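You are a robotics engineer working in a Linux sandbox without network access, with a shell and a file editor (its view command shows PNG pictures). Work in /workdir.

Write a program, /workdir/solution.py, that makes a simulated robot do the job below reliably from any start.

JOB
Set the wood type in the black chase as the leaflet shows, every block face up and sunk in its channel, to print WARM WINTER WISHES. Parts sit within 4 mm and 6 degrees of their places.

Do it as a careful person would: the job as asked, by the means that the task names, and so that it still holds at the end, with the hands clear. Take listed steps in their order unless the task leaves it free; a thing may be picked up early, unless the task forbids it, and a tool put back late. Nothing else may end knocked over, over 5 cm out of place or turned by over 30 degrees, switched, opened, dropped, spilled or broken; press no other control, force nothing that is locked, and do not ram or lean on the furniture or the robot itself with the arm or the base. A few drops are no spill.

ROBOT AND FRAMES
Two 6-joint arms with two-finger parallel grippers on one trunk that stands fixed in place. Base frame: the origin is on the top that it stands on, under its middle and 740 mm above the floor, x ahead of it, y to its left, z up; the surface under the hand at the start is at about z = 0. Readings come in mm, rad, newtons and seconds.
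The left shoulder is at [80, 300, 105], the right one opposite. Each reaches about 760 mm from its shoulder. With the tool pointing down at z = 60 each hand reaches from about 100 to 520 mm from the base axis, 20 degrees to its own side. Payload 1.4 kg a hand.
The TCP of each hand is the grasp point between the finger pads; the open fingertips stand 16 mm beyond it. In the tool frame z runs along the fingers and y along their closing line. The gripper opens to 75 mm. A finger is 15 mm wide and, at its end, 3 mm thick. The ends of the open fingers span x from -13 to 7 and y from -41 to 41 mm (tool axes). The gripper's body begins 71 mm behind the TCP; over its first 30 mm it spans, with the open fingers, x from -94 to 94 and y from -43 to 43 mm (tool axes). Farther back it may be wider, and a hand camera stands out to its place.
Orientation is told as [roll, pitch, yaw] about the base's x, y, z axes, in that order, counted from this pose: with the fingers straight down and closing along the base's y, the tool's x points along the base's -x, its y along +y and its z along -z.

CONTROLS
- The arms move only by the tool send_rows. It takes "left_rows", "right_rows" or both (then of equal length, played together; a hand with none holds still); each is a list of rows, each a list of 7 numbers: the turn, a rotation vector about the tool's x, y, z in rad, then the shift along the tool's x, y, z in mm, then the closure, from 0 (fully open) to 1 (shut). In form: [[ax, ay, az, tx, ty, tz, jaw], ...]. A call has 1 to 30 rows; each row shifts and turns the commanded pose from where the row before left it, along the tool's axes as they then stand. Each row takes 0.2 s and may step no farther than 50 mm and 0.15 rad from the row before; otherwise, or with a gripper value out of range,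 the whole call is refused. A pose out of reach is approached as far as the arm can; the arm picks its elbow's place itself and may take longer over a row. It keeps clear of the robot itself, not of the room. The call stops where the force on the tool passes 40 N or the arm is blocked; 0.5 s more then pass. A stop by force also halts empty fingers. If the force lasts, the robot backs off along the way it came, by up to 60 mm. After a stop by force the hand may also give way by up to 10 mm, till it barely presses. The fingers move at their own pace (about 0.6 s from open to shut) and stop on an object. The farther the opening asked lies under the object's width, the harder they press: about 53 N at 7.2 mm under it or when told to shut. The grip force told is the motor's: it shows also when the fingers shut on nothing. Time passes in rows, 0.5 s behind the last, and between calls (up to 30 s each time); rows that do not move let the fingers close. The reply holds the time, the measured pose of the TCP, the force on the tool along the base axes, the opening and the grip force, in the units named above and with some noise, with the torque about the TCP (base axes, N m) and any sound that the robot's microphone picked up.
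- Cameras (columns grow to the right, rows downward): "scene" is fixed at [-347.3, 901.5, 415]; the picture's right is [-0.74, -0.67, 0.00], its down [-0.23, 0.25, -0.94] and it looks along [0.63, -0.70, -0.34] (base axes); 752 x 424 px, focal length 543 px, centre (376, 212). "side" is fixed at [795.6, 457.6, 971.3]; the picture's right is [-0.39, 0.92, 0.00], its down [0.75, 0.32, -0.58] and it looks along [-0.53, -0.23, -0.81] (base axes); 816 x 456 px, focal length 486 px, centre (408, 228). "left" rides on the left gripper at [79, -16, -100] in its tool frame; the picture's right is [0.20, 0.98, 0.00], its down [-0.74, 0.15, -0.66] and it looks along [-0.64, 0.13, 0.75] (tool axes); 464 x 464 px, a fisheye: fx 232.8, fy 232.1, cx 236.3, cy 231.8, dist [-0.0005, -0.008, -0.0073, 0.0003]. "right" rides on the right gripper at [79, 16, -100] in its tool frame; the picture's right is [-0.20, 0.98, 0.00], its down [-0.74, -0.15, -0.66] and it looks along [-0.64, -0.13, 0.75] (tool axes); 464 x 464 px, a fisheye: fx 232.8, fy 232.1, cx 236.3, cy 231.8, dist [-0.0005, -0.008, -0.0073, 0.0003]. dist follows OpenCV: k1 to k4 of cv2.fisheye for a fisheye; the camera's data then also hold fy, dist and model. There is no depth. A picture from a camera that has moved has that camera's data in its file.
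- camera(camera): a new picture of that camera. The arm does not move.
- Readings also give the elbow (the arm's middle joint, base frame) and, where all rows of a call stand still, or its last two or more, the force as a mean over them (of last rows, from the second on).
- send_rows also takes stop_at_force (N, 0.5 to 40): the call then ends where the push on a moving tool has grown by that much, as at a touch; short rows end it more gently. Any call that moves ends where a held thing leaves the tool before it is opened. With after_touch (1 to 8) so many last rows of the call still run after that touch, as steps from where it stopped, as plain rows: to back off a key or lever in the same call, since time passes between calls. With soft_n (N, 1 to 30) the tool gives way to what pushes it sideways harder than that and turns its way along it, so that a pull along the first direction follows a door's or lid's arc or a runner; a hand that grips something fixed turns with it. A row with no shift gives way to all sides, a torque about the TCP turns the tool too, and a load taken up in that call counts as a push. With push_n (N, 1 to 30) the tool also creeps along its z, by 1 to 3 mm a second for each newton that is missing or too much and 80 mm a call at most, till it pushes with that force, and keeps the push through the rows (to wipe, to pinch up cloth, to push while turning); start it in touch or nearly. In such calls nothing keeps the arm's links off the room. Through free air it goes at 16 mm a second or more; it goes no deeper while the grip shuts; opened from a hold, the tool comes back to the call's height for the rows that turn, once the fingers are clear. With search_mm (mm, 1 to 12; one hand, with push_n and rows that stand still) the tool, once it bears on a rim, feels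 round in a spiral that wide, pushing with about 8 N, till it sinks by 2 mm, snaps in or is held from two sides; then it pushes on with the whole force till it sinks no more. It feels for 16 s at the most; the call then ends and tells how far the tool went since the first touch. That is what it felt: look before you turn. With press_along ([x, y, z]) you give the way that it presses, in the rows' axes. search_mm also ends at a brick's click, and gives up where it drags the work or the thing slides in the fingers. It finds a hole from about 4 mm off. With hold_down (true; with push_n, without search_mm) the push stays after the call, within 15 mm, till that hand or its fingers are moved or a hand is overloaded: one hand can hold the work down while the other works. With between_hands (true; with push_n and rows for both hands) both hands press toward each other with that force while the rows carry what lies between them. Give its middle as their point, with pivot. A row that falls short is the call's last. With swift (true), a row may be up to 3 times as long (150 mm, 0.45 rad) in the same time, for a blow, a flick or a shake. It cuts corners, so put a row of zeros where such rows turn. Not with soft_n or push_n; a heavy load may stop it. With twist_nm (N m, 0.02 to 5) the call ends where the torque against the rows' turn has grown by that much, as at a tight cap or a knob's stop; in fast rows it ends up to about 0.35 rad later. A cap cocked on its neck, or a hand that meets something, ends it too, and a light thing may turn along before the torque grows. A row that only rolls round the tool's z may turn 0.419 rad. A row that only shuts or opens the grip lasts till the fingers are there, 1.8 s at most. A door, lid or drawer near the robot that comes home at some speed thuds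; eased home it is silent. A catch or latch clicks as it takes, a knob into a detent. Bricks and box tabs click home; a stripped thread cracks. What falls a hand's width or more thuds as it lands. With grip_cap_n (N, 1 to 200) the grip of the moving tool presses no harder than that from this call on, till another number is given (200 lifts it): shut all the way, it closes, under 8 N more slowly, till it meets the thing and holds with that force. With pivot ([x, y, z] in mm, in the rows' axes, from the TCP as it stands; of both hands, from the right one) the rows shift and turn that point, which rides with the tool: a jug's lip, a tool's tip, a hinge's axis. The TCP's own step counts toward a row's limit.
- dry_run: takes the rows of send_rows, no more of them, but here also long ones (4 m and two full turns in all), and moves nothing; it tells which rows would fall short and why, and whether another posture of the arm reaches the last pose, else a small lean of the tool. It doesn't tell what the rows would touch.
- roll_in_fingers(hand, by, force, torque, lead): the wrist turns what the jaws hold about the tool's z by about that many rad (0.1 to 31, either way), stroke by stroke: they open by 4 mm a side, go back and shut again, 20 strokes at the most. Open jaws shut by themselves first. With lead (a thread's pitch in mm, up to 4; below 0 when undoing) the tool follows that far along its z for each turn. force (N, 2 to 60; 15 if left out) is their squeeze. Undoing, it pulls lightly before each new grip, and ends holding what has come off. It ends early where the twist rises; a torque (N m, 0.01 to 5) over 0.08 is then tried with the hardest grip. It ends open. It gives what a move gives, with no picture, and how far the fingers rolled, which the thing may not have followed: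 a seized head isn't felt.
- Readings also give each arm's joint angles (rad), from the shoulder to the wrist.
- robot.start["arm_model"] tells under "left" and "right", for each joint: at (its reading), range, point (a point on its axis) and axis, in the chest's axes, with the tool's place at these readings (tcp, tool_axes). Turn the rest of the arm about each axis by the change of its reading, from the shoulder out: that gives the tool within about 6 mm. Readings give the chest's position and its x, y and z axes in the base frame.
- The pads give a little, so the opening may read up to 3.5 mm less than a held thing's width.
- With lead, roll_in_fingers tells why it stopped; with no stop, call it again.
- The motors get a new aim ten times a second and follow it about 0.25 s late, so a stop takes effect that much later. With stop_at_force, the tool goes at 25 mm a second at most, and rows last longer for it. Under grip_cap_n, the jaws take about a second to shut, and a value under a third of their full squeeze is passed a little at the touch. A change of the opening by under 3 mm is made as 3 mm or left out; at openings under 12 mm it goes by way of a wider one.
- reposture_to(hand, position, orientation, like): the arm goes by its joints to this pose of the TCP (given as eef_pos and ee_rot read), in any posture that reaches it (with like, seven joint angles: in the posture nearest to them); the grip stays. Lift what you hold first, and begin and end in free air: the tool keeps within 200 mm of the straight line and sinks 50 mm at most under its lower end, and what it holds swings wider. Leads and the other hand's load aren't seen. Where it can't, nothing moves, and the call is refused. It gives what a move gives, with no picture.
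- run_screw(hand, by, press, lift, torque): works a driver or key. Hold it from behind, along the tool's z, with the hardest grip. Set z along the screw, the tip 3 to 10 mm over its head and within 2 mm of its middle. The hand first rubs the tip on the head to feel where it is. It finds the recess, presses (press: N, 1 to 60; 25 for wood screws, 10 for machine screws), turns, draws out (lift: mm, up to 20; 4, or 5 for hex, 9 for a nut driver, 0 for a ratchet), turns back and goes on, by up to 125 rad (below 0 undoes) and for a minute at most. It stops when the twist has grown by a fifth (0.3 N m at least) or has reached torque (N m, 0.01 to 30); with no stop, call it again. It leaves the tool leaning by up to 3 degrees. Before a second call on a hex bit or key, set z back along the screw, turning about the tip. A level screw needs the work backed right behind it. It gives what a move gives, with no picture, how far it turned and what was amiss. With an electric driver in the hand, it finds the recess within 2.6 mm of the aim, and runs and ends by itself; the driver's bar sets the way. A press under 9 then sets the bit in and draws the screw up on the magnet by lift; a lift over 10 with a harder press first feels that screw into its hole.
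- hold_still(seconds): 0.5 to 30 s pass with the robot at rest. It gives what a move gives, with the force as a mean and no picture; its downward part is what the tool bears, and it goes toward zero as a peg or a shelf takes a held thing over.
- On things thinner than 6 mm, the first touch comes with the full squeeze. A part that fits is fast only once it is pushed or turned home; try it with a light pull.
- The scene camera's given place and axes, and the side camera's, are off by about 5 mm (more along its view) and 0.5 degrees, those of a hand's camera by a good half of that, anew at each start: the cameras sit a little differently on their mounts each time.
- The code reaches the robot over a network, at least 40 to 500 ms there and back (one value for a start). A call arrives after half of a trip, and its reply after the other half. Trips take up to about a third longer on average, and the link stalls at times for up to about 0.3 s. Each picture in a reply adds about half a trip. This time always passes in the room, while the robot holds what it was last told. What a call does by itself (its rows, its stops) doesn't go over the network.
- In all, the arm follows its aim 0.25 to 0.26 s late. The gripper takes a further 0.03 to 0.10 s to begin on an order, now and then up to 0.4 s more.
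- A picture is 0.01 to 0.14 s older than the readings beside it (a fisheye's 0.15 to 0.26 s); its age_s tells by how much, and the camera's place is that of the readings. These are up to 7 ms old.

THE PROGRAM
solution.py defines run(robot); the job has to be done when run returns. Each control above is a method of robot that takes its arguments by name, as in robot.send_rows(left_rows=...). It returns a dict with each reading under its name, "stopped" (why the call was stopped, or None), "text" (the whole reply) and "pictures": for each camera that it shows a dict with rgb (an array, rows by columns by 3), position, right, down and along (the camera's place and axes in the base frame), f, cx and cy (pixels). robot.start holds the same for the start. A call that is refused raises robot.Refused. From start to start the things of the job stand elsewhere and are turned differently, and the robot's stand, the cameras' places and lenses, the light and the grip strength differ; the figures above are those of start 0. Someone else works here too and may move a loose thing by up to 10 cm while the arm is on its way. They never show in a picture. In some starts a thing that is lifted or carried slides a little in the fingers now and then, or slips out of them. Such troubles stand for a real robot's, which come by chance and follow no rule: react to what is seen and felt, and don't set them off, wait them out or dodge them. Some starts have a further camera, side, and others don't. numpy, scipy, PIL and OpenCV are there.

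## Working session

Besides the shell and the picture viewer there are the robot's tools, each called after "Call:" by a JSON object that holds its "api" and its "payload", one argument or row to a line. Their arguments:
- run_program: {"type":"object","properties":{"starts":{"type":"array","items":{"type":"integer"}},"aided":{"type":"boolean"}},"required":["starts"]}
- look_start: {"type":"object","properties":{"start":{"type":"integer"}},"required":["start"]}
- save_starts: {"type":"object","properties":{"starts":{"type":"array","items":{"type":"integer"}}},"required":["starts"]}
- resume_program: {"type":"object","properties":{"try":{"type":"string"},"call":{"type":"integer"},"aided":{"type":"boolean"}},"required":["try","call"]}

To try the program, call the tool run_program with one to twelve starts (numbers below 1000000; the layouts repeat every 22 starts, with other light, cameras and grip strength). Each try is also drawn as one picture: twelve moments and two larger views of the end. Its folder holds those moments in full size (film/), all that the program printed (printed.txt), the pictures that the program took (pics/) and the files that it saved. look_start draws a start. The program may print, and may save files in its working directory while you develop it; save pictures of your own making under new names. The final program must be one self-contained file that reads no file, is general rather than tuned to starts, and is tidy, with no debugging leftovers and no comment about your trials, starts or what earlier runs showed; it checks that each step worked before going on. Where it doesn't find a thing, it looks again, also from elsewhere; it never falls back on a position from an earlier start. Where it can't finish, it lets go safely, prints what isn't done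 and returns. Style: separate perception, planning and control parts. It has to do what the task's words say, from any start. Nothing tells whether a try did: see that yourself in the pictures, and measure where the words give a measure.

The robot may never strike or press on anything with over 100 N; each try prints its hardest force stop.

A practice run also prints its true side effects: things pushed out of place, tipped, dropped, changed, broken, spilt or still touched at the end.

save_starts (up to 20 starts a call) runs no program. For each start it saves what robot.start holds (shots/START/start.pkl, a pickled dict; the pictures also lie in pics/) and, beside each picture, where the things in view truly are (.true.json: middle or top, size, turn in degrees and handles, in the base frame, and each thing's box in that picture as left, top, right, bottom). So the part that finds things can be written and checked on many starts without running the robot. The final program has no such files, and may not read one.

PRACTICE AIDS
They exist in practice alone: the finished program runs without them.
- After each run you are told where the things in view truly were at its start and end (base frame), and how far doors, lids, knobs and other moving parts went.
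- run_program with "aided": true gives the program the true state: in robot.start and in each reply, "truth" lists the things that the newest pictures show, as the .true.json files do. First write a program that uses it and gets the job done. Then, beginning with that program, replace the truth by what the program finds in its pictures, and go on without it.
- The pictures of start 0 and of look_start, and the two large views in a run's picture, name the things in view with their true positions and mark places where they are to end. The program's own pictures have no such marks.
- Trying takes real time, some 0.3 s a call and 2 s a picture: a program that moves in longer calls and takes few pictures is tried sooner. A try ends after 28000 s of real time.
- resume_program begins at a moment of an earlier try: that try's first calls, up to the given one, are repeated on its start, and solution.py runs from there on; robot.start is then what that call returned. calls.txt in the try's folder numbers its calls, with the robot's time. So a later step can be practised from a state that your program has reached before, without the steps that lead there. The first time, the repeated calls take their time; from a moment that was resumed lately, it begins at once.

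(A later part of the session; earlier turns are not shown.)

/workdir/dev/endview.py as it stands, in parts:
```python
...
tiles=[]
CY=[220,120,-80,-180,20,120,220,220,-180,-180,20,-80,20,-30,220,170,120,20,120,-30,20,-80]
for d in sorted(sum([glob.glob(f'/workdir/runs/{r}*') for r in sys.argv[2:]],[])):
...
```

View /workdir/view/end043.png

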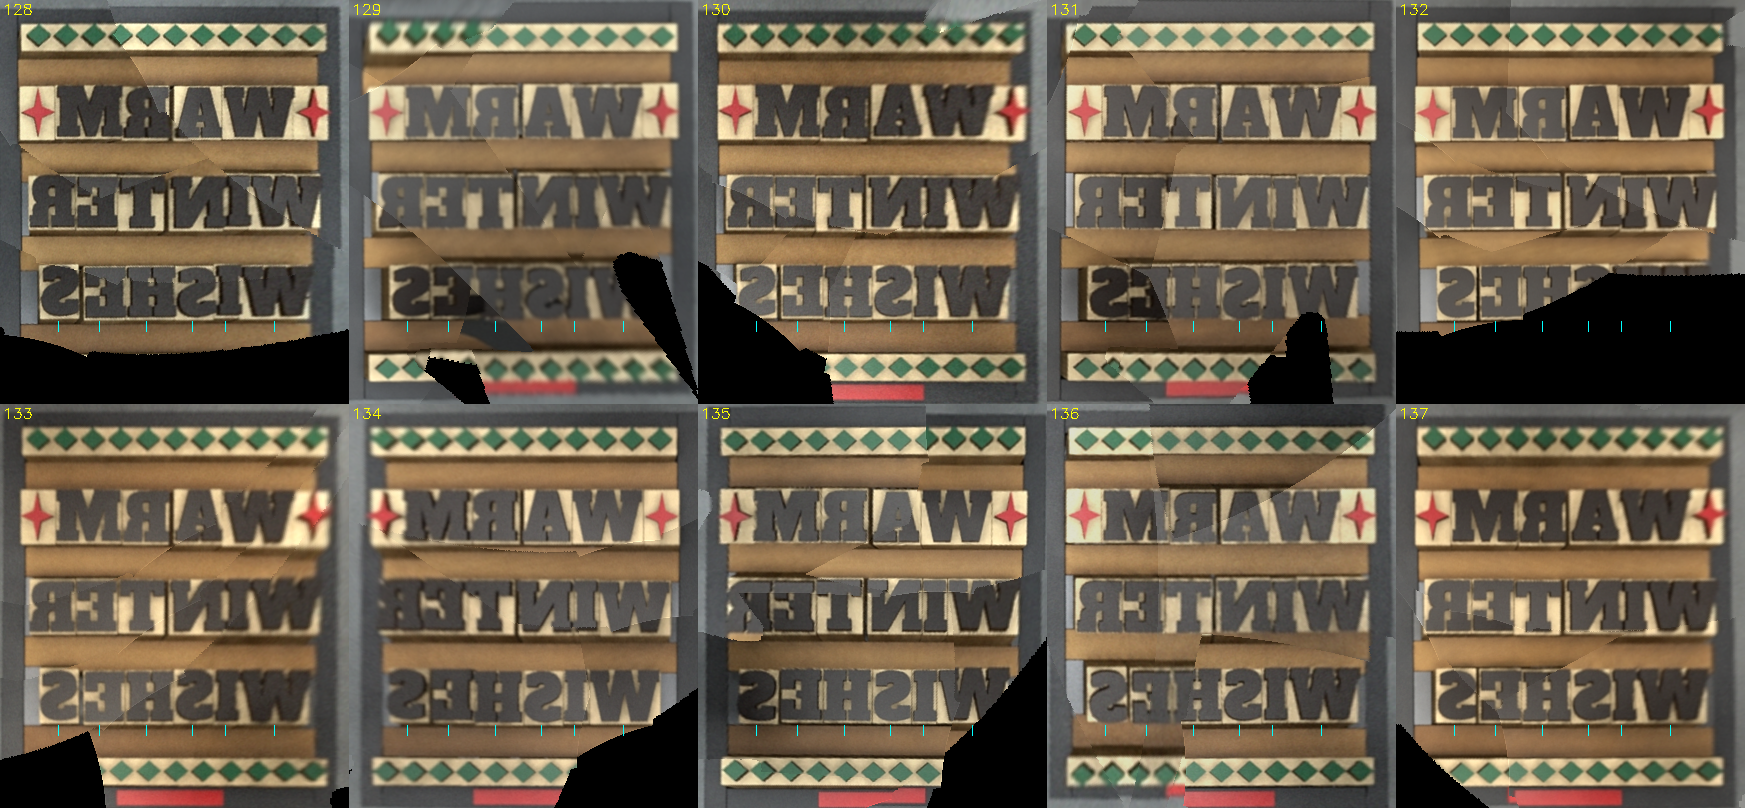

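Call:
{"api": "run_program", "payload": {
  "starts": [138,139,140,141,142,143,145,147,148,149]
}}

```text
start 138: the program ran to its end; ended at 1095 s after 736 calls; force stops 0; side effects: none; picture: runs/044_start138/film.png
truly, at the start (base frame, mm): diamond border block middle [418.0, 514.0, 12.0], turned -78.0 degrees; diamond border block middle [413.0, -182.0, 12.0], turned 113.0 degrees; star block middle [166.0, -86.0, 12.0], turned 134.0 degrees; letter w block middle [232.0, -156.0, 12.0], turned 115.0 degrees; letter a block middle [105.0, 23.0, 12.0], turned 174.0 degrees; letter r block middle [152.0, 295.0, 12.0], turned 120.0 degrees; letter m block middle [57.0, 517.0, 12.0], turned 142.0 degrees; star block middle [324.0, -177.0, 12.0], turned 23.0 degrees; letter w block middle [217.0, 474.0, 12.0], turned -15.0 degrees; letter i block middle [392.0, -27.0, 12.0], turned -51.0 degrees; letter n block middle [117.0, 114.0, 12.0], turned -38.0 degrees; letter t block middle [246.0, 51.0, 12.0], turned 117.0 degrees; letter e block middle [307.0, 461.0, 12.0], turned -14.0 degrees; letter r block middle [305.0, 521.0, 12.0], turned -103.0 degrees; letter w block middle [275.0, 374.0, 12.0], turned -178.0 degrees; letter i block middle [331.0, 589.0, 12.0], turned 118.0 degrees
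truly, at the end (base frame, mm): diamond border block middle [438.0, 219.0, 15.0], turned 90.0 degrees; diamond border block middle [233.0, 221.0, 15.0], turned 90.0 degrees; star block middle [391.0, 135.0, 15.0], turned 90.0 degrees; letter w block middle [280.0, 158.0, 15.0], turned -90.0 degrees; letter a block middle [391.0, 205.0, 15.0], turned -90.0 degrees; letter r block middle [335.0, 296.0, 15.0], turned -90.0 degrees; letter m block middle [391.0, 273.0, 15.0], turned -90.0 degrees; star block middle [390.0, 305.0, 15.0], turned -90.0 degrees; letter w block middle [391.0, 168.0, 15.0], turned -90.0 degrees; letter i block middle [280.0, 188.0, 15.0], turned -90.0 degrees; letter n block middle [334.0, 206.0, 15.0], turned -90.0 degrees; letter t block middle [335.0, 240.0, 15.0], turned -90.0 degrees; letter e block middle [335.0, 268.0, 15.0], turned -90.0 degrees; letter r block middle [391.0, 238.0, 15.0], turned -90.0 degrees; letter w block middle [335.0, 151.0, 15.0], turned -90.0 degrees; letter i block middle [335.0, 181.0, 15.0], turned 90.0 degrees
The form is set.

start 139: the program ran to its end; ended at 1119 s after 831 calls; force stops 0; side effects: none; picture: runs/044_start139/film.png
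truly, at the start (base frame, mm): diamond border block middle [499.0, 513.0, 12.0], turned -3.0 degrees; diamond border block middle [296.0, 41.0, 12.0], turned -5.0 degrees; star block middle [255.0, 362.0, 12.0], turned 87.0 degrees; letter w block middle [295.0, -260.0, 12.0], turned -38.0 degrees; letter a block middle [225.0, -67.0, 12.0], turned 162.0 degrees; letter r block middle [411.0, 644.0, 12.0], turned 67.0 degrees; letter m block middle [193.0, 382.0, 12.0], turned 91.0 degrees; star block middle [460.0, 72.0, 12.0], turned 124.0 degrees; letter w block middle [256.0, 481.0, 12.0], turned -176.0 degrees; letter i block middle [519.0, -201.0, 12.0], turned -61.0 degrees; letter n block middle [104.0, -62.0, 12.0], turned -88.0 degrees; letter t block middle [290.0, -40.0, 12.0], turned 119.0 degrees; letter e block middle [122.0, 532.0, 12.0], turned 179.0 degrees; letter r block middle [318.0, 446.0, 12.0], turned 94.0 degrees; letter w block middle [358.0, 514.0, 12.0], turned 114.0 degrees; letter i block middle [180.0, 476.0, 12.0], turned 65.0 degrees
truly, at the end (base frame, mm): diamond border block middle [233.0, 219.0, 15.0], turned -90.0 degrees; diamond border block middle [437.0, 221.0, 15.0], turned 90.0 degrees; star block middle [390.0, 135.0, 15.0], turned -90.0 degrees; letter w block middle [279.0, 158.0, 15.0], turned -90.0 degrees; letter a block middle [390.0, 205.0, 15.0], turned -90.0 degrees; letter r block middle [335.0, 296.0, 15.0], turned -90.0 degrees; letter m block middle [390.0, 273.0, 15.0], turned -90.0 degrees; star block middle [390.0, 305.0, 15.0], turned -90.0 degrees; letter w block middle [335.0, 151.0, 15.0], turned -90.0 degrees; letter i block middle [280.0, 188.0, 15.0], turned 90.0 degrees; letter n block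 middle [335.0, 206.0, 15.0], turned -90.0 degrees; letter t block middle [335.0, 241.0, 15.0], turned -90.0 degrees; letter e block middle [335.0, 268.0, 15.0], turned -90.0 degrees; letter r block middle [390.0, 237.0, 15.0], turned -91.0 degrees; letter w block middle [390.0, 168.0, 15.0], turned -90.0 degrees; letter i block middle [335.0, 181.0, 15.0], turned -90.0 degrees
near border: the block does not sit in its place; trying again
The form is set.

start 140: the program ran to its end; ended at 1250 s after 867 calls; force stops 0; side effects: none; picture: runs/044_start140/film.png
truly, at the start (base frame, mm): diamond border block middle [446.0, 99.0, 12.0], turned -85.0 degrees; diamond border block middle [497.0, -523.0, 12.0], turned -162.0 degrees; star block middle [166.0, -271.0, 12.0], turned -49.0 degrees; letter w block middle [82.0, -421.0, 12.0], turned -170.0 degrees; letter a block middle [199.0, -457.0, 12.0], turned 156.0 degrees; letter r block middle [266.0, -11.0, 12.0], turned -15.0 degrees; letter m block middle [532.0, 95.0, 12.0], turned 29.0 degrees; star block middle [269.0, -598.0, 12.0], turned -51.0 degrees; letter w block middle [331.0, 48.0, 12.0], turned -114.0 degrees; letter i block middle [201.0, -346.0, 12.0], turned -26.0 degrees; letter n block middle [312.0, -460.0, 12.0], turned 32.0 degrees; letter t block middle [429.0, -432.0, 12.0], turned 163.0 degrees; letter e block middle [213.0, 59.0, 12.0], turned 15.0 degrees; letter r block middle [262.0, 165.0, 12.0], turned 116.0 degrees; letter w block middle [81.0, -163.0, 12.0], turned 116.0 degrees; letter i block middle [82.0, -106.0, 12.0], turned -104.0 degrees
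truly, at the end (base frame, mm): diamond border block middle [233.0, -179.0, 15.0], turned -90.0 degrees; diamond border block middle [437.0, -180.0, 15.0], turned -90.0 degrees; letter w block middle [335.0, -249.0, 15.0], turned -90.0 degrees; letter a block middle [390.0, -195.0, 15.0], turned -90.0 degrees; letter r block middle [390.0, -162.0, 15.0], turned -90.0 degrees; letter m block middle [391.0, -127.0, 15.0], turned -90.0 degrees; star block middle [391.0, -265.0, 15.0], turned -90.0 degrees; letter w block middle [390.0, -232.0, 15.0], turned -90.0 degrees; letter i block middle [280.0, -212.0, 15.0], turned -90.0 degrees; letter n block middle [335.0, -194.0, 15.0], turned -90.0 degrees; letter t block middle [335.0, -159.0, 15.0], turned -90.0 degrees; letter e block middle [279.0, -136.0, 15.0], turned -90.0 degrees; letter r block middle [335.0, -104.0, 15.0], turned -90.0 degrees; letter w block middle [280.0, -242.0, 15.0], turned -90.0 degrees; letter i block middle [336.0, -219.0, 15.0], turned -90.0 degrees; letter s block middle [280.0, -192.0, 15.0], turned -90.0 degrees
W of WINTER: no free way leads there; trying again
W of WISHES: the left arm would come too near the robot itself; trying again
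The form is set.

start 141: the program ran to its end; ended at 1192 s after 771 calls; force stops 0; side effects: none; picture: runs/044_start141/film.png
truly, at the start (base frame, mm): diamond border block middle [399.0, 46.0, 12.0], turned 101.0 degrees; diamond border block middle [436.0, -498.0, 12.0], turned -87.0 degrees; star block middle [385.0, -392.0, 12.0], turned -135.0 degrees; letter w block middle [228.0, -649.0, 12.0], turned 103.0 degrees; letter a block middle [221.0, -444.0, 12.0], turned -54.0 degrees; letter r block middle [535.0, 121.0, 12.0], turned 78.0 degrees; letter m block middle [147.0, -95.0, 12.0], turned 160.0 degrees; star block middle [237.0, -386.0, 12.0], turned -121.0 degrees; letter w block middle [432.0, 214.0, 12.0], turned -152.0 degrees; letter i block middle [114.0, -504.0, 12.0], turned -178.0 degrees; letter n block middle [300.0, -548.0, 12.0], turned -132.0 degrees; letter t block middle [374.0, -588.0, 12.0], turned -39.0 degrees; letter e block middle [349.0, 193.0, 12.0], turned 126.0 degrees; letter r block middle [262.0, 17.0, 12.0], turned -1.0 degrees; letter w block middle [108.0, -21.0, 12.0], turned 125.0 degrees; letter i block middle [548.0, 69.0, 12.0], turned 98.0 degrees
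truly, at the end (base frame, mm): diamond border block middle [233.0, -181.0, 15.0], turned 90.0 degrees; diamond border block middle [437.0, -179.0, 15.0], turned 90.0 degrees; star block middle [390.0, -265.0, 15.0], turned 90.0 degrees; letter w block middle [391.0, -232.0, 15.0], turned -90.0 degrees; letter a block middle [391.0, -195.0, 15.0], turned -90.0 degrees; letter r block middle [335.0, -104.0, 15.0], turned -90.0 degrees; letter m block middle [391.0, -127.0, 15.0], turned -90.0 degrees; star block middle [391.0, -95.0, 15.0], turned -90.0 degrees; letter w block middle [280.0, -242.0, 15.0], turned -90.0 degrees; letter i block middle [336.0, -219.0, 15.0], turned 90.0 degrees; letter n block middle [336.0, -194.0, 15.0], turned -90.0 degrees; letter t block middle [334.0, -159.0, 15.0], turned -90.0 degrees; letter e block middle [335.0, -132.0, 15.0], turned -90.0 degrees; letter r block middle [390.0, -162.0, 15.0], turned -90.0 degrees; letter w block middle [336.0, -249.0, 15.0], turned -90.0 degrees; letter i block middle [280.0, -212.0, 15.0], turned 90.0 degrees
The form is set.

start 142: the program ran to its end; ended at 1280 s after 866 calls; force stops 0; side effects: none; picture: runs/044_start142/film.png
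truly, at the start (base frame, mm): diamond border block middle [452.0, 372.0, 12.0], turned 74.0 degrees; diamond border block middle [431.0, -282.0, 12.0], turned -95.0 degrees; star block middle [275.0, -149.0, 12.0], turned -99.0 degrees; letter w block middle [201.0, -303.0, 12.0], turned 38.0 degrees; letter a block middle [521.0, -266.0, 12.0], turned -47.0 degrees; letter r block middle [338.0, 289.0, 12.0], turned 136.0 degrees; letter m block middle [57.0, 114.0, 12.0], turned 62.0 degrees; star block middle [335.0, -271.0, 12.0], turned -82.0 degrees; letter w block middle [548.0, 319.0, 12.0], turned -113.0 degrees; letter i block middle [275.0, -268.0, 12.0], turned -114.0 degrees; letter n block middle [434.0, -444.0, 12.0], turned -23.0 degrees; letter t block middle [83.0, -10.0, 12.0], turned 180.0 degrees; letter e block middle [132.0, 187.0, 12.0], turned -90.0 degrees; letter r block middle [181.0, 402.0, 12.0], turned -116.0 degrees; letter w block middle [322.0, 193.0, 12.0], turned 139.0 degrees; letter i block middle [346.0, 422.0, 12.0], turned 153.0 degrees
truly, at the end (base frame, mm): diamond border block middle [437.0, 19.0, 15.0], turned -90.0 degrees; diamond border block middle [232.0, 20.0, 15.0], turned -90.0 degrees; star block middle [390.0, 105.0, 15.0], turned -90.0 degrees; letter w block middle [390.0, -32.0, 15.0], turned -90.0 degrees; letter a block middle [390.0, 5.0, 15.0], turned -90.0 degrees; letter r block middle [390.0, 37.0, 15.0], turned -91.0 degrees; letter m block middle [391.0, 73.0, 15.0], turned -90.0 degrees; star block middle [390.0, -65.0, 15.0], turned 90.0 degrees; letter w block middle [279.0, -42.0, 15.0], turned -90.0 degrees; letter i block middle [334.0, -19.0, 15.0], turned -90.0 degrees; letter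 n block middle [335.0, 6.0, 15.0], turned -90.0 degrees; letter t block middle [334.0, 41.0, 15.0], turned -90.0 degrees; letter e block middle [279.0, 64.0, 15.0], turned -90.0 degrees; letter r block middle [335.0, 96.0, 15.0], turned -90.0 degrees; letter w block middle [335.0, -49.0, 15.0], turned -90.0 degrees; letter i block middle [279.0, -12.0, 15.0], turned 90.0 degrees
The form is set.

start 143: the program ran to its end; ended at 1047 s after 783 calls; force stops 0; side effects: none; picture: runs/044_start143/film.png
truly, at the start (base frame, mm): diamond border block middle [446.0, 237.0, 12.0], turned 120.0 degrees; diamond border block middle [476.0, -486.0, 12.0], turned 148.0 degrees; star block middle [288.0, -309.0, 12.0], turned 8.0 degrees; letter w block middle [346.0, -358.0, 12.0], turned 72.0 degrees; letter a block middle [157.0, -175.0, 12.0], turned -78.0 degrees; letter r block middle [36.0, 80.0, 12.0], turned -14.0 degrees; letter m block middle [269.0, 251.0, 12.0], turned -86.0 degrees; star block middle [475.0, -387.0, 12.0], turned -176.0 degrees; letter w block middle [341.0, 154.0, 12.0], turned -100.0 degrees; letter i block middle [119.0, -414.0, 12.0], turned 114.0 degrees; letter n block middle [260.0, -536.0, 12.0], turned 163.0 degrees; letter t block middle [250.0, -366.0, 12.0], turned -16.0 degrees; letter e block middle [151.0, 89.0, 12.0], turned 34.0 degrees; letter r block middle [85.0, 19.0, 12.0], turned 97.0 degrees; letter w block middle [86.0, -95.0, 12.0], turned 95.0 degrees; letter i block middle [206.0, 96.0, 12.0], turned 58.0 degrees
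truly, at the end (base frame, mm): diamond border block middle [233.0, -81.0, 15.0], turned 90.0 degrees; diamond border block middle [437.0, -79.0, 15.0], turned -90.0 degrees; star block middle [390.0, -165.0, 15.0], turned 90.0 degrees; letter w block middle [390.0, -132.0, 15.0], turned -90.0 degrees; letter a block middle [390.0, -95.0, 15.0], turned -90.0 degrees; letter r block middle [335.0, -4.0, 15.0], turned -90.0 degrees; letter m block middle [391.0, -27.0, 15.0], turned -90.0 degrees; star block middle [390.0, 5.0, 15.0], turned -90.0 degrees; letter w block middle [280.0, -142.0, 15.0], turned -90.0 degrees; letter i block middle [279.0, -112.0, 15.0], turned -90.0 degrees; letter n block middle [335.0, -94.0, 15.0], turned -90.0 degrees; letter t block middle [335.0, -59.0, 15.0], turned -90.0 degrees; letter e block middle [335.0, -32.0, 15.0], turned -90.0 degrees; letter r block middle [390.0, -62.0, 15.0], turned -90.0 degrees; letter w block middle [335.0, -149.0, 15.0], turned -90.0 degrees; letter i block middle [335.0, -119.0, 15.0], turned 90.0 degrees
W of WINTER: the fingers did not get down beside the block; trying again
The form is set.

start 145: the program ran to its end; ended at 1106 s after 807 calls; force stops 0; side effects: none; picture: runs/044_start145/film.png
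truly, at the start (base frame, mm): diamond border block middle [386.0, 114.0, 12.0], turned -2.0 degrees; diamond border block middle [355.0, -476.0, 12.0], turned 17.0 degrees; star block middle [152.0, -351.0, 12.0], turned 21.0 degrees; letter w block middle [423.0, -376.0, 12.0], turned -4.0 degrees; letter a block middle [262.0, -547.0, 12.0], turned -82.0 degrees; letter r block middle [292.0, 177.0, 12.0], turned -83.0 degrees; letter m block middle [123.0, 25.0, 12.0], turned 42.0 degrees; star block middle [310.0, -295.0, 12.0], turned -63.0 degrees; letter w block middle [374.0, 309.0, 12.0], turned 111.0 degrees; letter i block middle [281.0, -225.0, 12.0], turned 89.0 degrees; letter n block middle [117.0, -135.0, 12.0], turned -43.0 degrees; letter t block middle [482.0, -369.0, 12.0], turned 163.0 degrees; letter e block middle [131.0, -64.0, 12.0], turned 27.0 degrees; letter r block middle [144.0, 281.0, 12.0], turned -23.0 degrees; letter w block middle [89.0, 150.0, 12.0], turned -132.0 degrees; letter i block middle [466.0, 73.0, 12.0], turned 70.0 degrees
truly, at the end (base frame, mm): diamond border block middle [233.0, -80.0, 15.0], turned -90.0 degrees; diamond border block middle [437.0, -79.0, 15.0], turned -90.0 degrees; star block middle [390.0, 5.0, 15.0], turned -90.0 degrees; letter w block middle [391.0, -132.0, 15.0], turned -90.0 degrees; letter a block middle [390.0, -95.0, 15.0], turned -90.0 degrees; letter r block middle [391.0, -62.0, 15.0], turned -90.0 degrees; letter m block middle [390.0, -27.0, 15.0], turned -90.0 degrees; star block middle [390.0, -165.0, 15.0], turned 90.0 degrees; letter w block middle [279.0, -142.0, 15.0], turned -90.0 degrees; letter i block middle [334.0, -119.0, 15.0], turned -90.0 degrees; letter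 n block middle [335.0, -94.0, 15.0], turned -90.0 degrees; letter t block middle [335.0, -59.0, 15.0], turned -90.0 degrees; letter e block middle [280.0, -36.0, 15.0], turned -90.0 degrees; letter r block middle [335.0, -4.0, 15.0], turned -90.0 degrees; letter w block middle [335.0, -149.0, 15.0], turned -90.0 degrees; letter i block middle [280.0, -112.0, 15.0], turned 90.0 degrees
The form is set.

start 147: the program ran to its end; ended at 1277 s after 772 calls; force stops 0; side effects: none; picture: runs/044_start147/film.png
truly, at the start (base frame, mm): diamond border block middle [472.0, 538.0, 12.0], turned -120.0 degrees; diamond border block middle [431.0, -98.0, 12.0], turned -88.0 degrees; star block middle [233.0, -211.0, 12.0], turned -85.0 degrees; letter w block middle [377.0, 36.0, 12.0], turned -72.0 degrees; letter a block middle [105.0, 97.0, 12.0], turned 63.0 degrees; letter r block middle [306.0, 524.0, 12.0], turned 157.0 degrees; letter m block middle [322.0, 458.0, 12.0], turned -82.0 degrees; star block middle [287.0, -12.0, 12.0], turned 175.0 degrees; letter w block middle [266.0, 638.0, 12.0], turned -165.0 degrees; letter i block middle [219.0, -62.0, 12.0], turned 152.0 degrees; letter n block middle [293.0, 71.0, 12.0], turned -101.0 degrees; letter t block middle [201.0, 40.0, 12.0], turned 67.0 degrees; letter e block middle [217.0, 462.0, 12.0], turned -27.0 degrees; letter r block middle [137.0, 576.0, 12.0], turned 91.0 degrees; letter w block middle [324.0, 388.0, 12.0], turned 31.0 degrees; letter i block middle [153.0, 205.0, 12.0], turned -58.0 degrees
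truly, at the end (base frame, mm): diamond border block middle [437.0, 219.0, 15.0], turned 90.0 degrees; diamond border block middle [233.0, 220.0, 15.0], turned -90.0 degrees; star block middle [391.0, 305.0, 15.0], turned 90.0 degrees; letter w block middle [336.0, 151.0, 15.0], turned -90.0 degrees; letter a block middle [391.0, 205.0, 15.0], turned -90.0 degrees; letter r block middle [335.0, 296.0, 15.0], turned -90.0 degrees; letter m block middle [391.0, 273.0, 15.0], turned -90.0 degrees; star block middle [391.0, 135.0, 15.0], turned 90.0 degrees; letter w block middle [280.0, 158.0, 15.0], turned -90.0 degrees; letter i block middle [335.0, 181.0, 15.0], turned 90.0 degrees; letter n block middle [335.0, 206.0, 15.0], turned -90.0 degrees; letter t block middle [335.0, 241.0, 15.0], turned -90.0 degrees; letter e block middle [335.0, 268.0, 15.0], turned -90.0 degrees; letter r block middle [391.0, 238.0, 15.0], turned -90.0 degrees; letter w block middle [390.0, 168.0, 15.0], turned -90.0 degrees; letter i block middle [280.0, 188.0, 15.0], turned -90.0 degrees
The form is set.

start 148: the program ran to its end; ended at 1135 s after 786 calls; force stops 0; side effects: none; picture: runs/044_start148/film.png
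truly, at the start (base frame, mm): diamond border block middle [524.0, 482.0, 12.0], turned 45.0 degrees; diamond border block middle [261.0, -342.0, 12.0], turned -147.0 degrees; star block middle [133.0, 208.0, 12.0], turned -30.0 degrees; letter w block middle [242.0, -97.0, 12.0], turned 49.0 degrees; letter a block middle [378.0, -153.0, 12.0], turned -131.0 degrees; letter r block middle [116.0, 425.0, 12.0], turned -143.0 degrees; letter m block middle [355.0, 447.0, 12.0], turned 73.0 degrees; star block middle [394.0, -79.0, 12.0], turned 163.0 degrees; letter w block middle [286.0, 301.0, 12.0], turned -126.0 degrees; letter i block middle [342.0, -52.0, 12.0], turned -12.0 degrees; letter n block middle [114.0, -116.0, 12.0], turned -163.0 degrees; letter t block middle [463.0, -158.0, 12.0], turned -62.0 degrees; letter e block middle [46.0, 171.0, 12.0], turned -12.0 degrees; letter r block middle [155.0, 564.0, 12.0], turned 15.0 degrees; letter w block middle [336.0, 372.0, 12.0], turned 179.0 degrees; letter i block middle [97.0, 516.0, 12.0], turned -94.0 degrees
truly, at the end (base frame, mm): diamond border block middle [437.0, 119.0, 15.0], turned -90.0 degrees; diamond border block middle [233.0, 121.0, 15.0], turned -90.0 degrees; star block middle [391.0, 205.0, 15.0], turned -90.0 degrees; letter w block middle [390.0, 68.0, 15.0], turned -90.0 degrees; letter a block middle [390.0, 105.0, 15.0], turned -90.0 degrees; letter r block middle [335.0, 196.0, 15.0], turned -91.0 degrees; letter m block middle [391.0, 173.0, 15.0], turned -90.0 degrees; star block middle [390.0, 35.0, 15.0], turned -90.0 degrees; letter w block middle [335.0, 51.0, 15.0], turned -90.0 degrees; letter i block middle [280.0, 88.0, 15.0], turned 90.0 degrees; letter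 n block middle [335.0, 106.0, 15.0], turned -90.0 degrees; letter t block middle [334.0, 141.0, 15.0], turned -90.0 degrees; letter e block middle [279.0, 164.0, 15.0], turned -90.0 degrees; letter r block middle [390.0, 138.0, 15.0], turned -90.0 degrees; letter w block middle [279.0, 58.0, 15.0], turned -90.0 degrees; letter i block middle [335.0, 81.0, 15.0], turned 90.0 degrees
The form is set.

start 149: the program ran to its end; ended at 1113 s after 793 calls; force stops 0; side effects: none; picture: runs/044_start149/film.png
truly, at the start (base frame, mm): diamond border block middle [544.0, 314.0, 12.0], turned 159.0 degrees; diamond border block middle [466.0, -359.0, 12.0], turned -79.0 degrees; star block middle [198.0, -394.0, 12.0], turned -33.0 degrees; letter w block middle [373.0, -371.0, 12.0], turned -66.0 degrees; letter a block middle [306.0, -133.0, 12.0], turned 172.0 degrees; letter r block middle [274.0, 303.0, 12.0], turned 177.0 degrees; letter m block middle [182.0, 258.0, 12.0], turned -105.0 degrees; star block middle [120.0, -171.0, 12.0], turned -64.0 degrees; letter w block middle [394.0, 288.0, 12.0], turned 100.0 degrees; letter i block middle [246.0, -273.0, 12.0], turned 97.0 degrees; letter n block middle [149.0, -302.0, 12.0], turned -127.0 degrees; letter t block middle [324.0, -224.0, 12.0], turned -68.0 degrees; letter e block middle [86.0, 105.0, 12.0], turned 53.0 degrees; letter r block middle [148.0, 123.0, 12.0], turned -178.0 degrees; letter w block middle [366.0, 443.0, 12.0], turned -145.0 degrees; letter i block middle [182.0, 347.0, 12.0], turned 106.0 degrees
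truly, at the end (base frame, mm): diamond border block middle [437.0, 19.0, 15.0], turned 90.0 degrees; diamond border block middle [233.0, 21.0, 15.0], turned 90.0 degrees; star block middle [390.0, -65.0, 15.0], turned 90.0 degrees; letter w block middle [334.0, -49.0, 15.0], turned -90.0 degrees; letter a block middle [390.0, 5.0, 15.0], turned -90.0 degrees; letter r block middle [335.0, 96.0, 15.0], turned -90.0 degrees; letter m block middle [390.0, 73.0, 15.0], turned -90.0 degrees; star block middle [390.0, 105.0, 15.0], turned -90.0 degrees; letter w block middle [390.0, -32.0, 15.0], turned -90.0 degrees; letter i block middle [334.0, -19.0, 15.0], turned -90.0 degrees; letter n block middle [334.0, 6.0, 15.0], turned -90.0 degrees; letter t block middle [334.0, 41.0, 15.0], turned -90.0 degrees; letter e block middle [279.0, 64.0, 15.0], turned -90.0 degrees; letter r block middle [390.0, 38.0, 15.0], turned -90.0 degrees; letter w block middle [280.0, -42.0, 15.0], turned -90.0 degrees; letter i block middle [279.0, -12.0, 15.0], turned -90.0 degrees
M of *WARM*: no free way leads there; trying again
The form is set.
```

```bash
cd /workdir/dev; N=12 python3 endview.py end044 044_; cmp ../solution.py ../runs/044_start149/solution.py && cmp ../solution.py ../runs/043_start128/solution.py && echo "solution.py is the file that was run"
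```

```text
138 W dy-0.8 dz+3.7 | I dy-0.9 dz+1.1 | S dy-2.4 dz-0.5 flip [1.13 0.96 1.05] | H dy-3.1 dz+0.2 | E dy-2.3 dz+1.0 | S dy-0.1 dz+0.9 flip [1.45 1.25]
139 W dy-0.4 dz+2.8 | I dy-0.9 dz+1.5 | S dy-1.0 dz+2.3 flip [1.2  0.97 0.98] | H dy-2.0 dz+1.6 | E dy-0.9 dz+2.5 | S dy-0.3 dz+1.1 flip [1.19 1.35]
140 W dy-1.5 dz+2.8 | I dy-1.2 dz+2.0 | S dy-1.8 dz+2.2 flip [1.13 1.15 1.06] | H dy-2.4 dz+1.8 | E dy-2.5 dz+2.0 | S dy-0.8 dz+2.5 flip [1.37 1.41 1.19]
141 W dy+0.2 dz+1.1 | I dy-0.4 dz+1.4 | S dy-1.0 dz+1.0 flip [1.25 1.23 1.25] | H dy-1.4 dz+0.1 | E dy-1.7 dz+0.1 | S dy+0.3 dz+0.8 flip [1.4  1.33 1.17]
142 W dy-0.2 dz+2.0 | I dy-2.2 dz+0.3 | S dy-2.1 dz+1.2 flip [1.34 1.16 0.92] | H dy-2.5 dz+1.5 | E dy-2.6 dz+1.5 | S dy-1.7 dz+0.9 flip [1.24 1.16]
143 W dy-0.5 dz+0.8 | I dy-1.2 dz-0.6 | S dy-1.0 dz+0.8 flip [1.26 1.25 1.16] | H dy-1.3 dz-0.2 | E dy-1.7 dz+1.7 | S dy-1.7 dz+1.0 flip [1.27 1.3  1.02]
145 W ? | I ? | S ? | H ? | E ? | S ?
147 W dy+0.1 dz+2.2 | I dy-0.8 dz+1.5 | S dy-1.3 dz+2.6 flip [1.27] | H dy-2.2 dz+2.0 | E ? | S ?
148 W dy-0.7 dz+1.3 | I dy-2.7 dz-0.9 | S dy-2.0 dz+1.3 flip [1.24 1.   1.01] | H dy-2.9 dz-0.4 | E dy-2.8 dz+0.2 | S dy-0.4 dz+0.4 flip [1.38 1.23]
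149 W dy-0.5 dz+1.7 | I dy-1.7 dz+0.9 | S dy-1.6 dz+1.9 flip [1.37 1.38 0.99] | H dy-2.4 dz+1.4 | E dy-2.9 dz+1.0 | S dy-2.7 dz+1.6 flip [1.29 1.23]
solution.py is the file that was run/workdir/dev/endview.py:52: RuntimeWarning: divide by zero encountered in scalar divide
  im=np.uint8(np.clip(im*(215/np.percentile(im,98)),0,255))
/workdir/dev/endview.py:52: RuntimeWarning: invalid value encountered in multiply
  im=np.uint8(np.clip(im*(215/np.percentile(im,98)),0,255))
/workdir/dev/endview.py:52: RuntimeWarning: invalid value encountered in cast
  im=np.uint8(np.clip(im*(215/np.percentile(im,98)),0,255))
```

```bash
cd /workdir/dev; sed -i 's/-80,20,-30,220,170,120/-80,20,-80,220,220,120/' endview.py; N=12 python3 endview.py end044 044_ | grep "^145\|^147"
```

```text
145 W ? | I dy-0.5 dz+0.7 | S dy-3.0 dz+0.1 flip [1.17 1.05 0.95] | H dy-2.2 dz+1.9 | E dy-1.6 dz+4.9 | S dy-0.7 dz+1.7 flip [1.38 1.05]
147 W dy+0.1 dz+2.2 | I dy-1.5 dz-0.0 | S dy-1.4 dz+2.4 flip [1.29 1.11 0.99] | H dy-2.2 dz+1.8 | E dy-2.9 dz+1.6 | S dy-2.3 dz+1.2 flip [1.18 1.13]
```

View /workdir/view/end044.png

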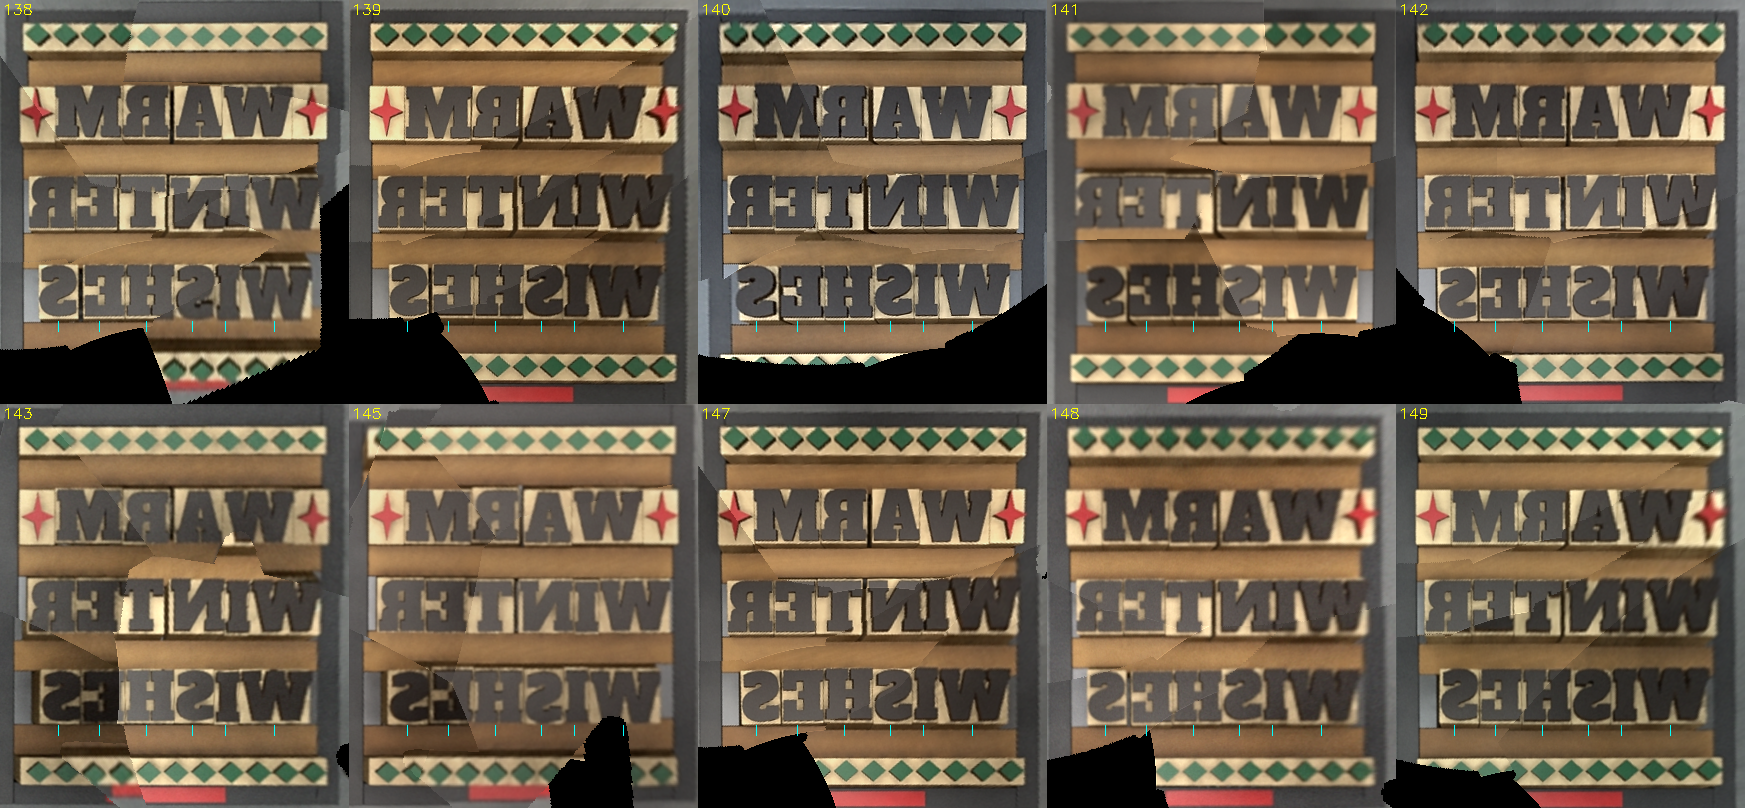

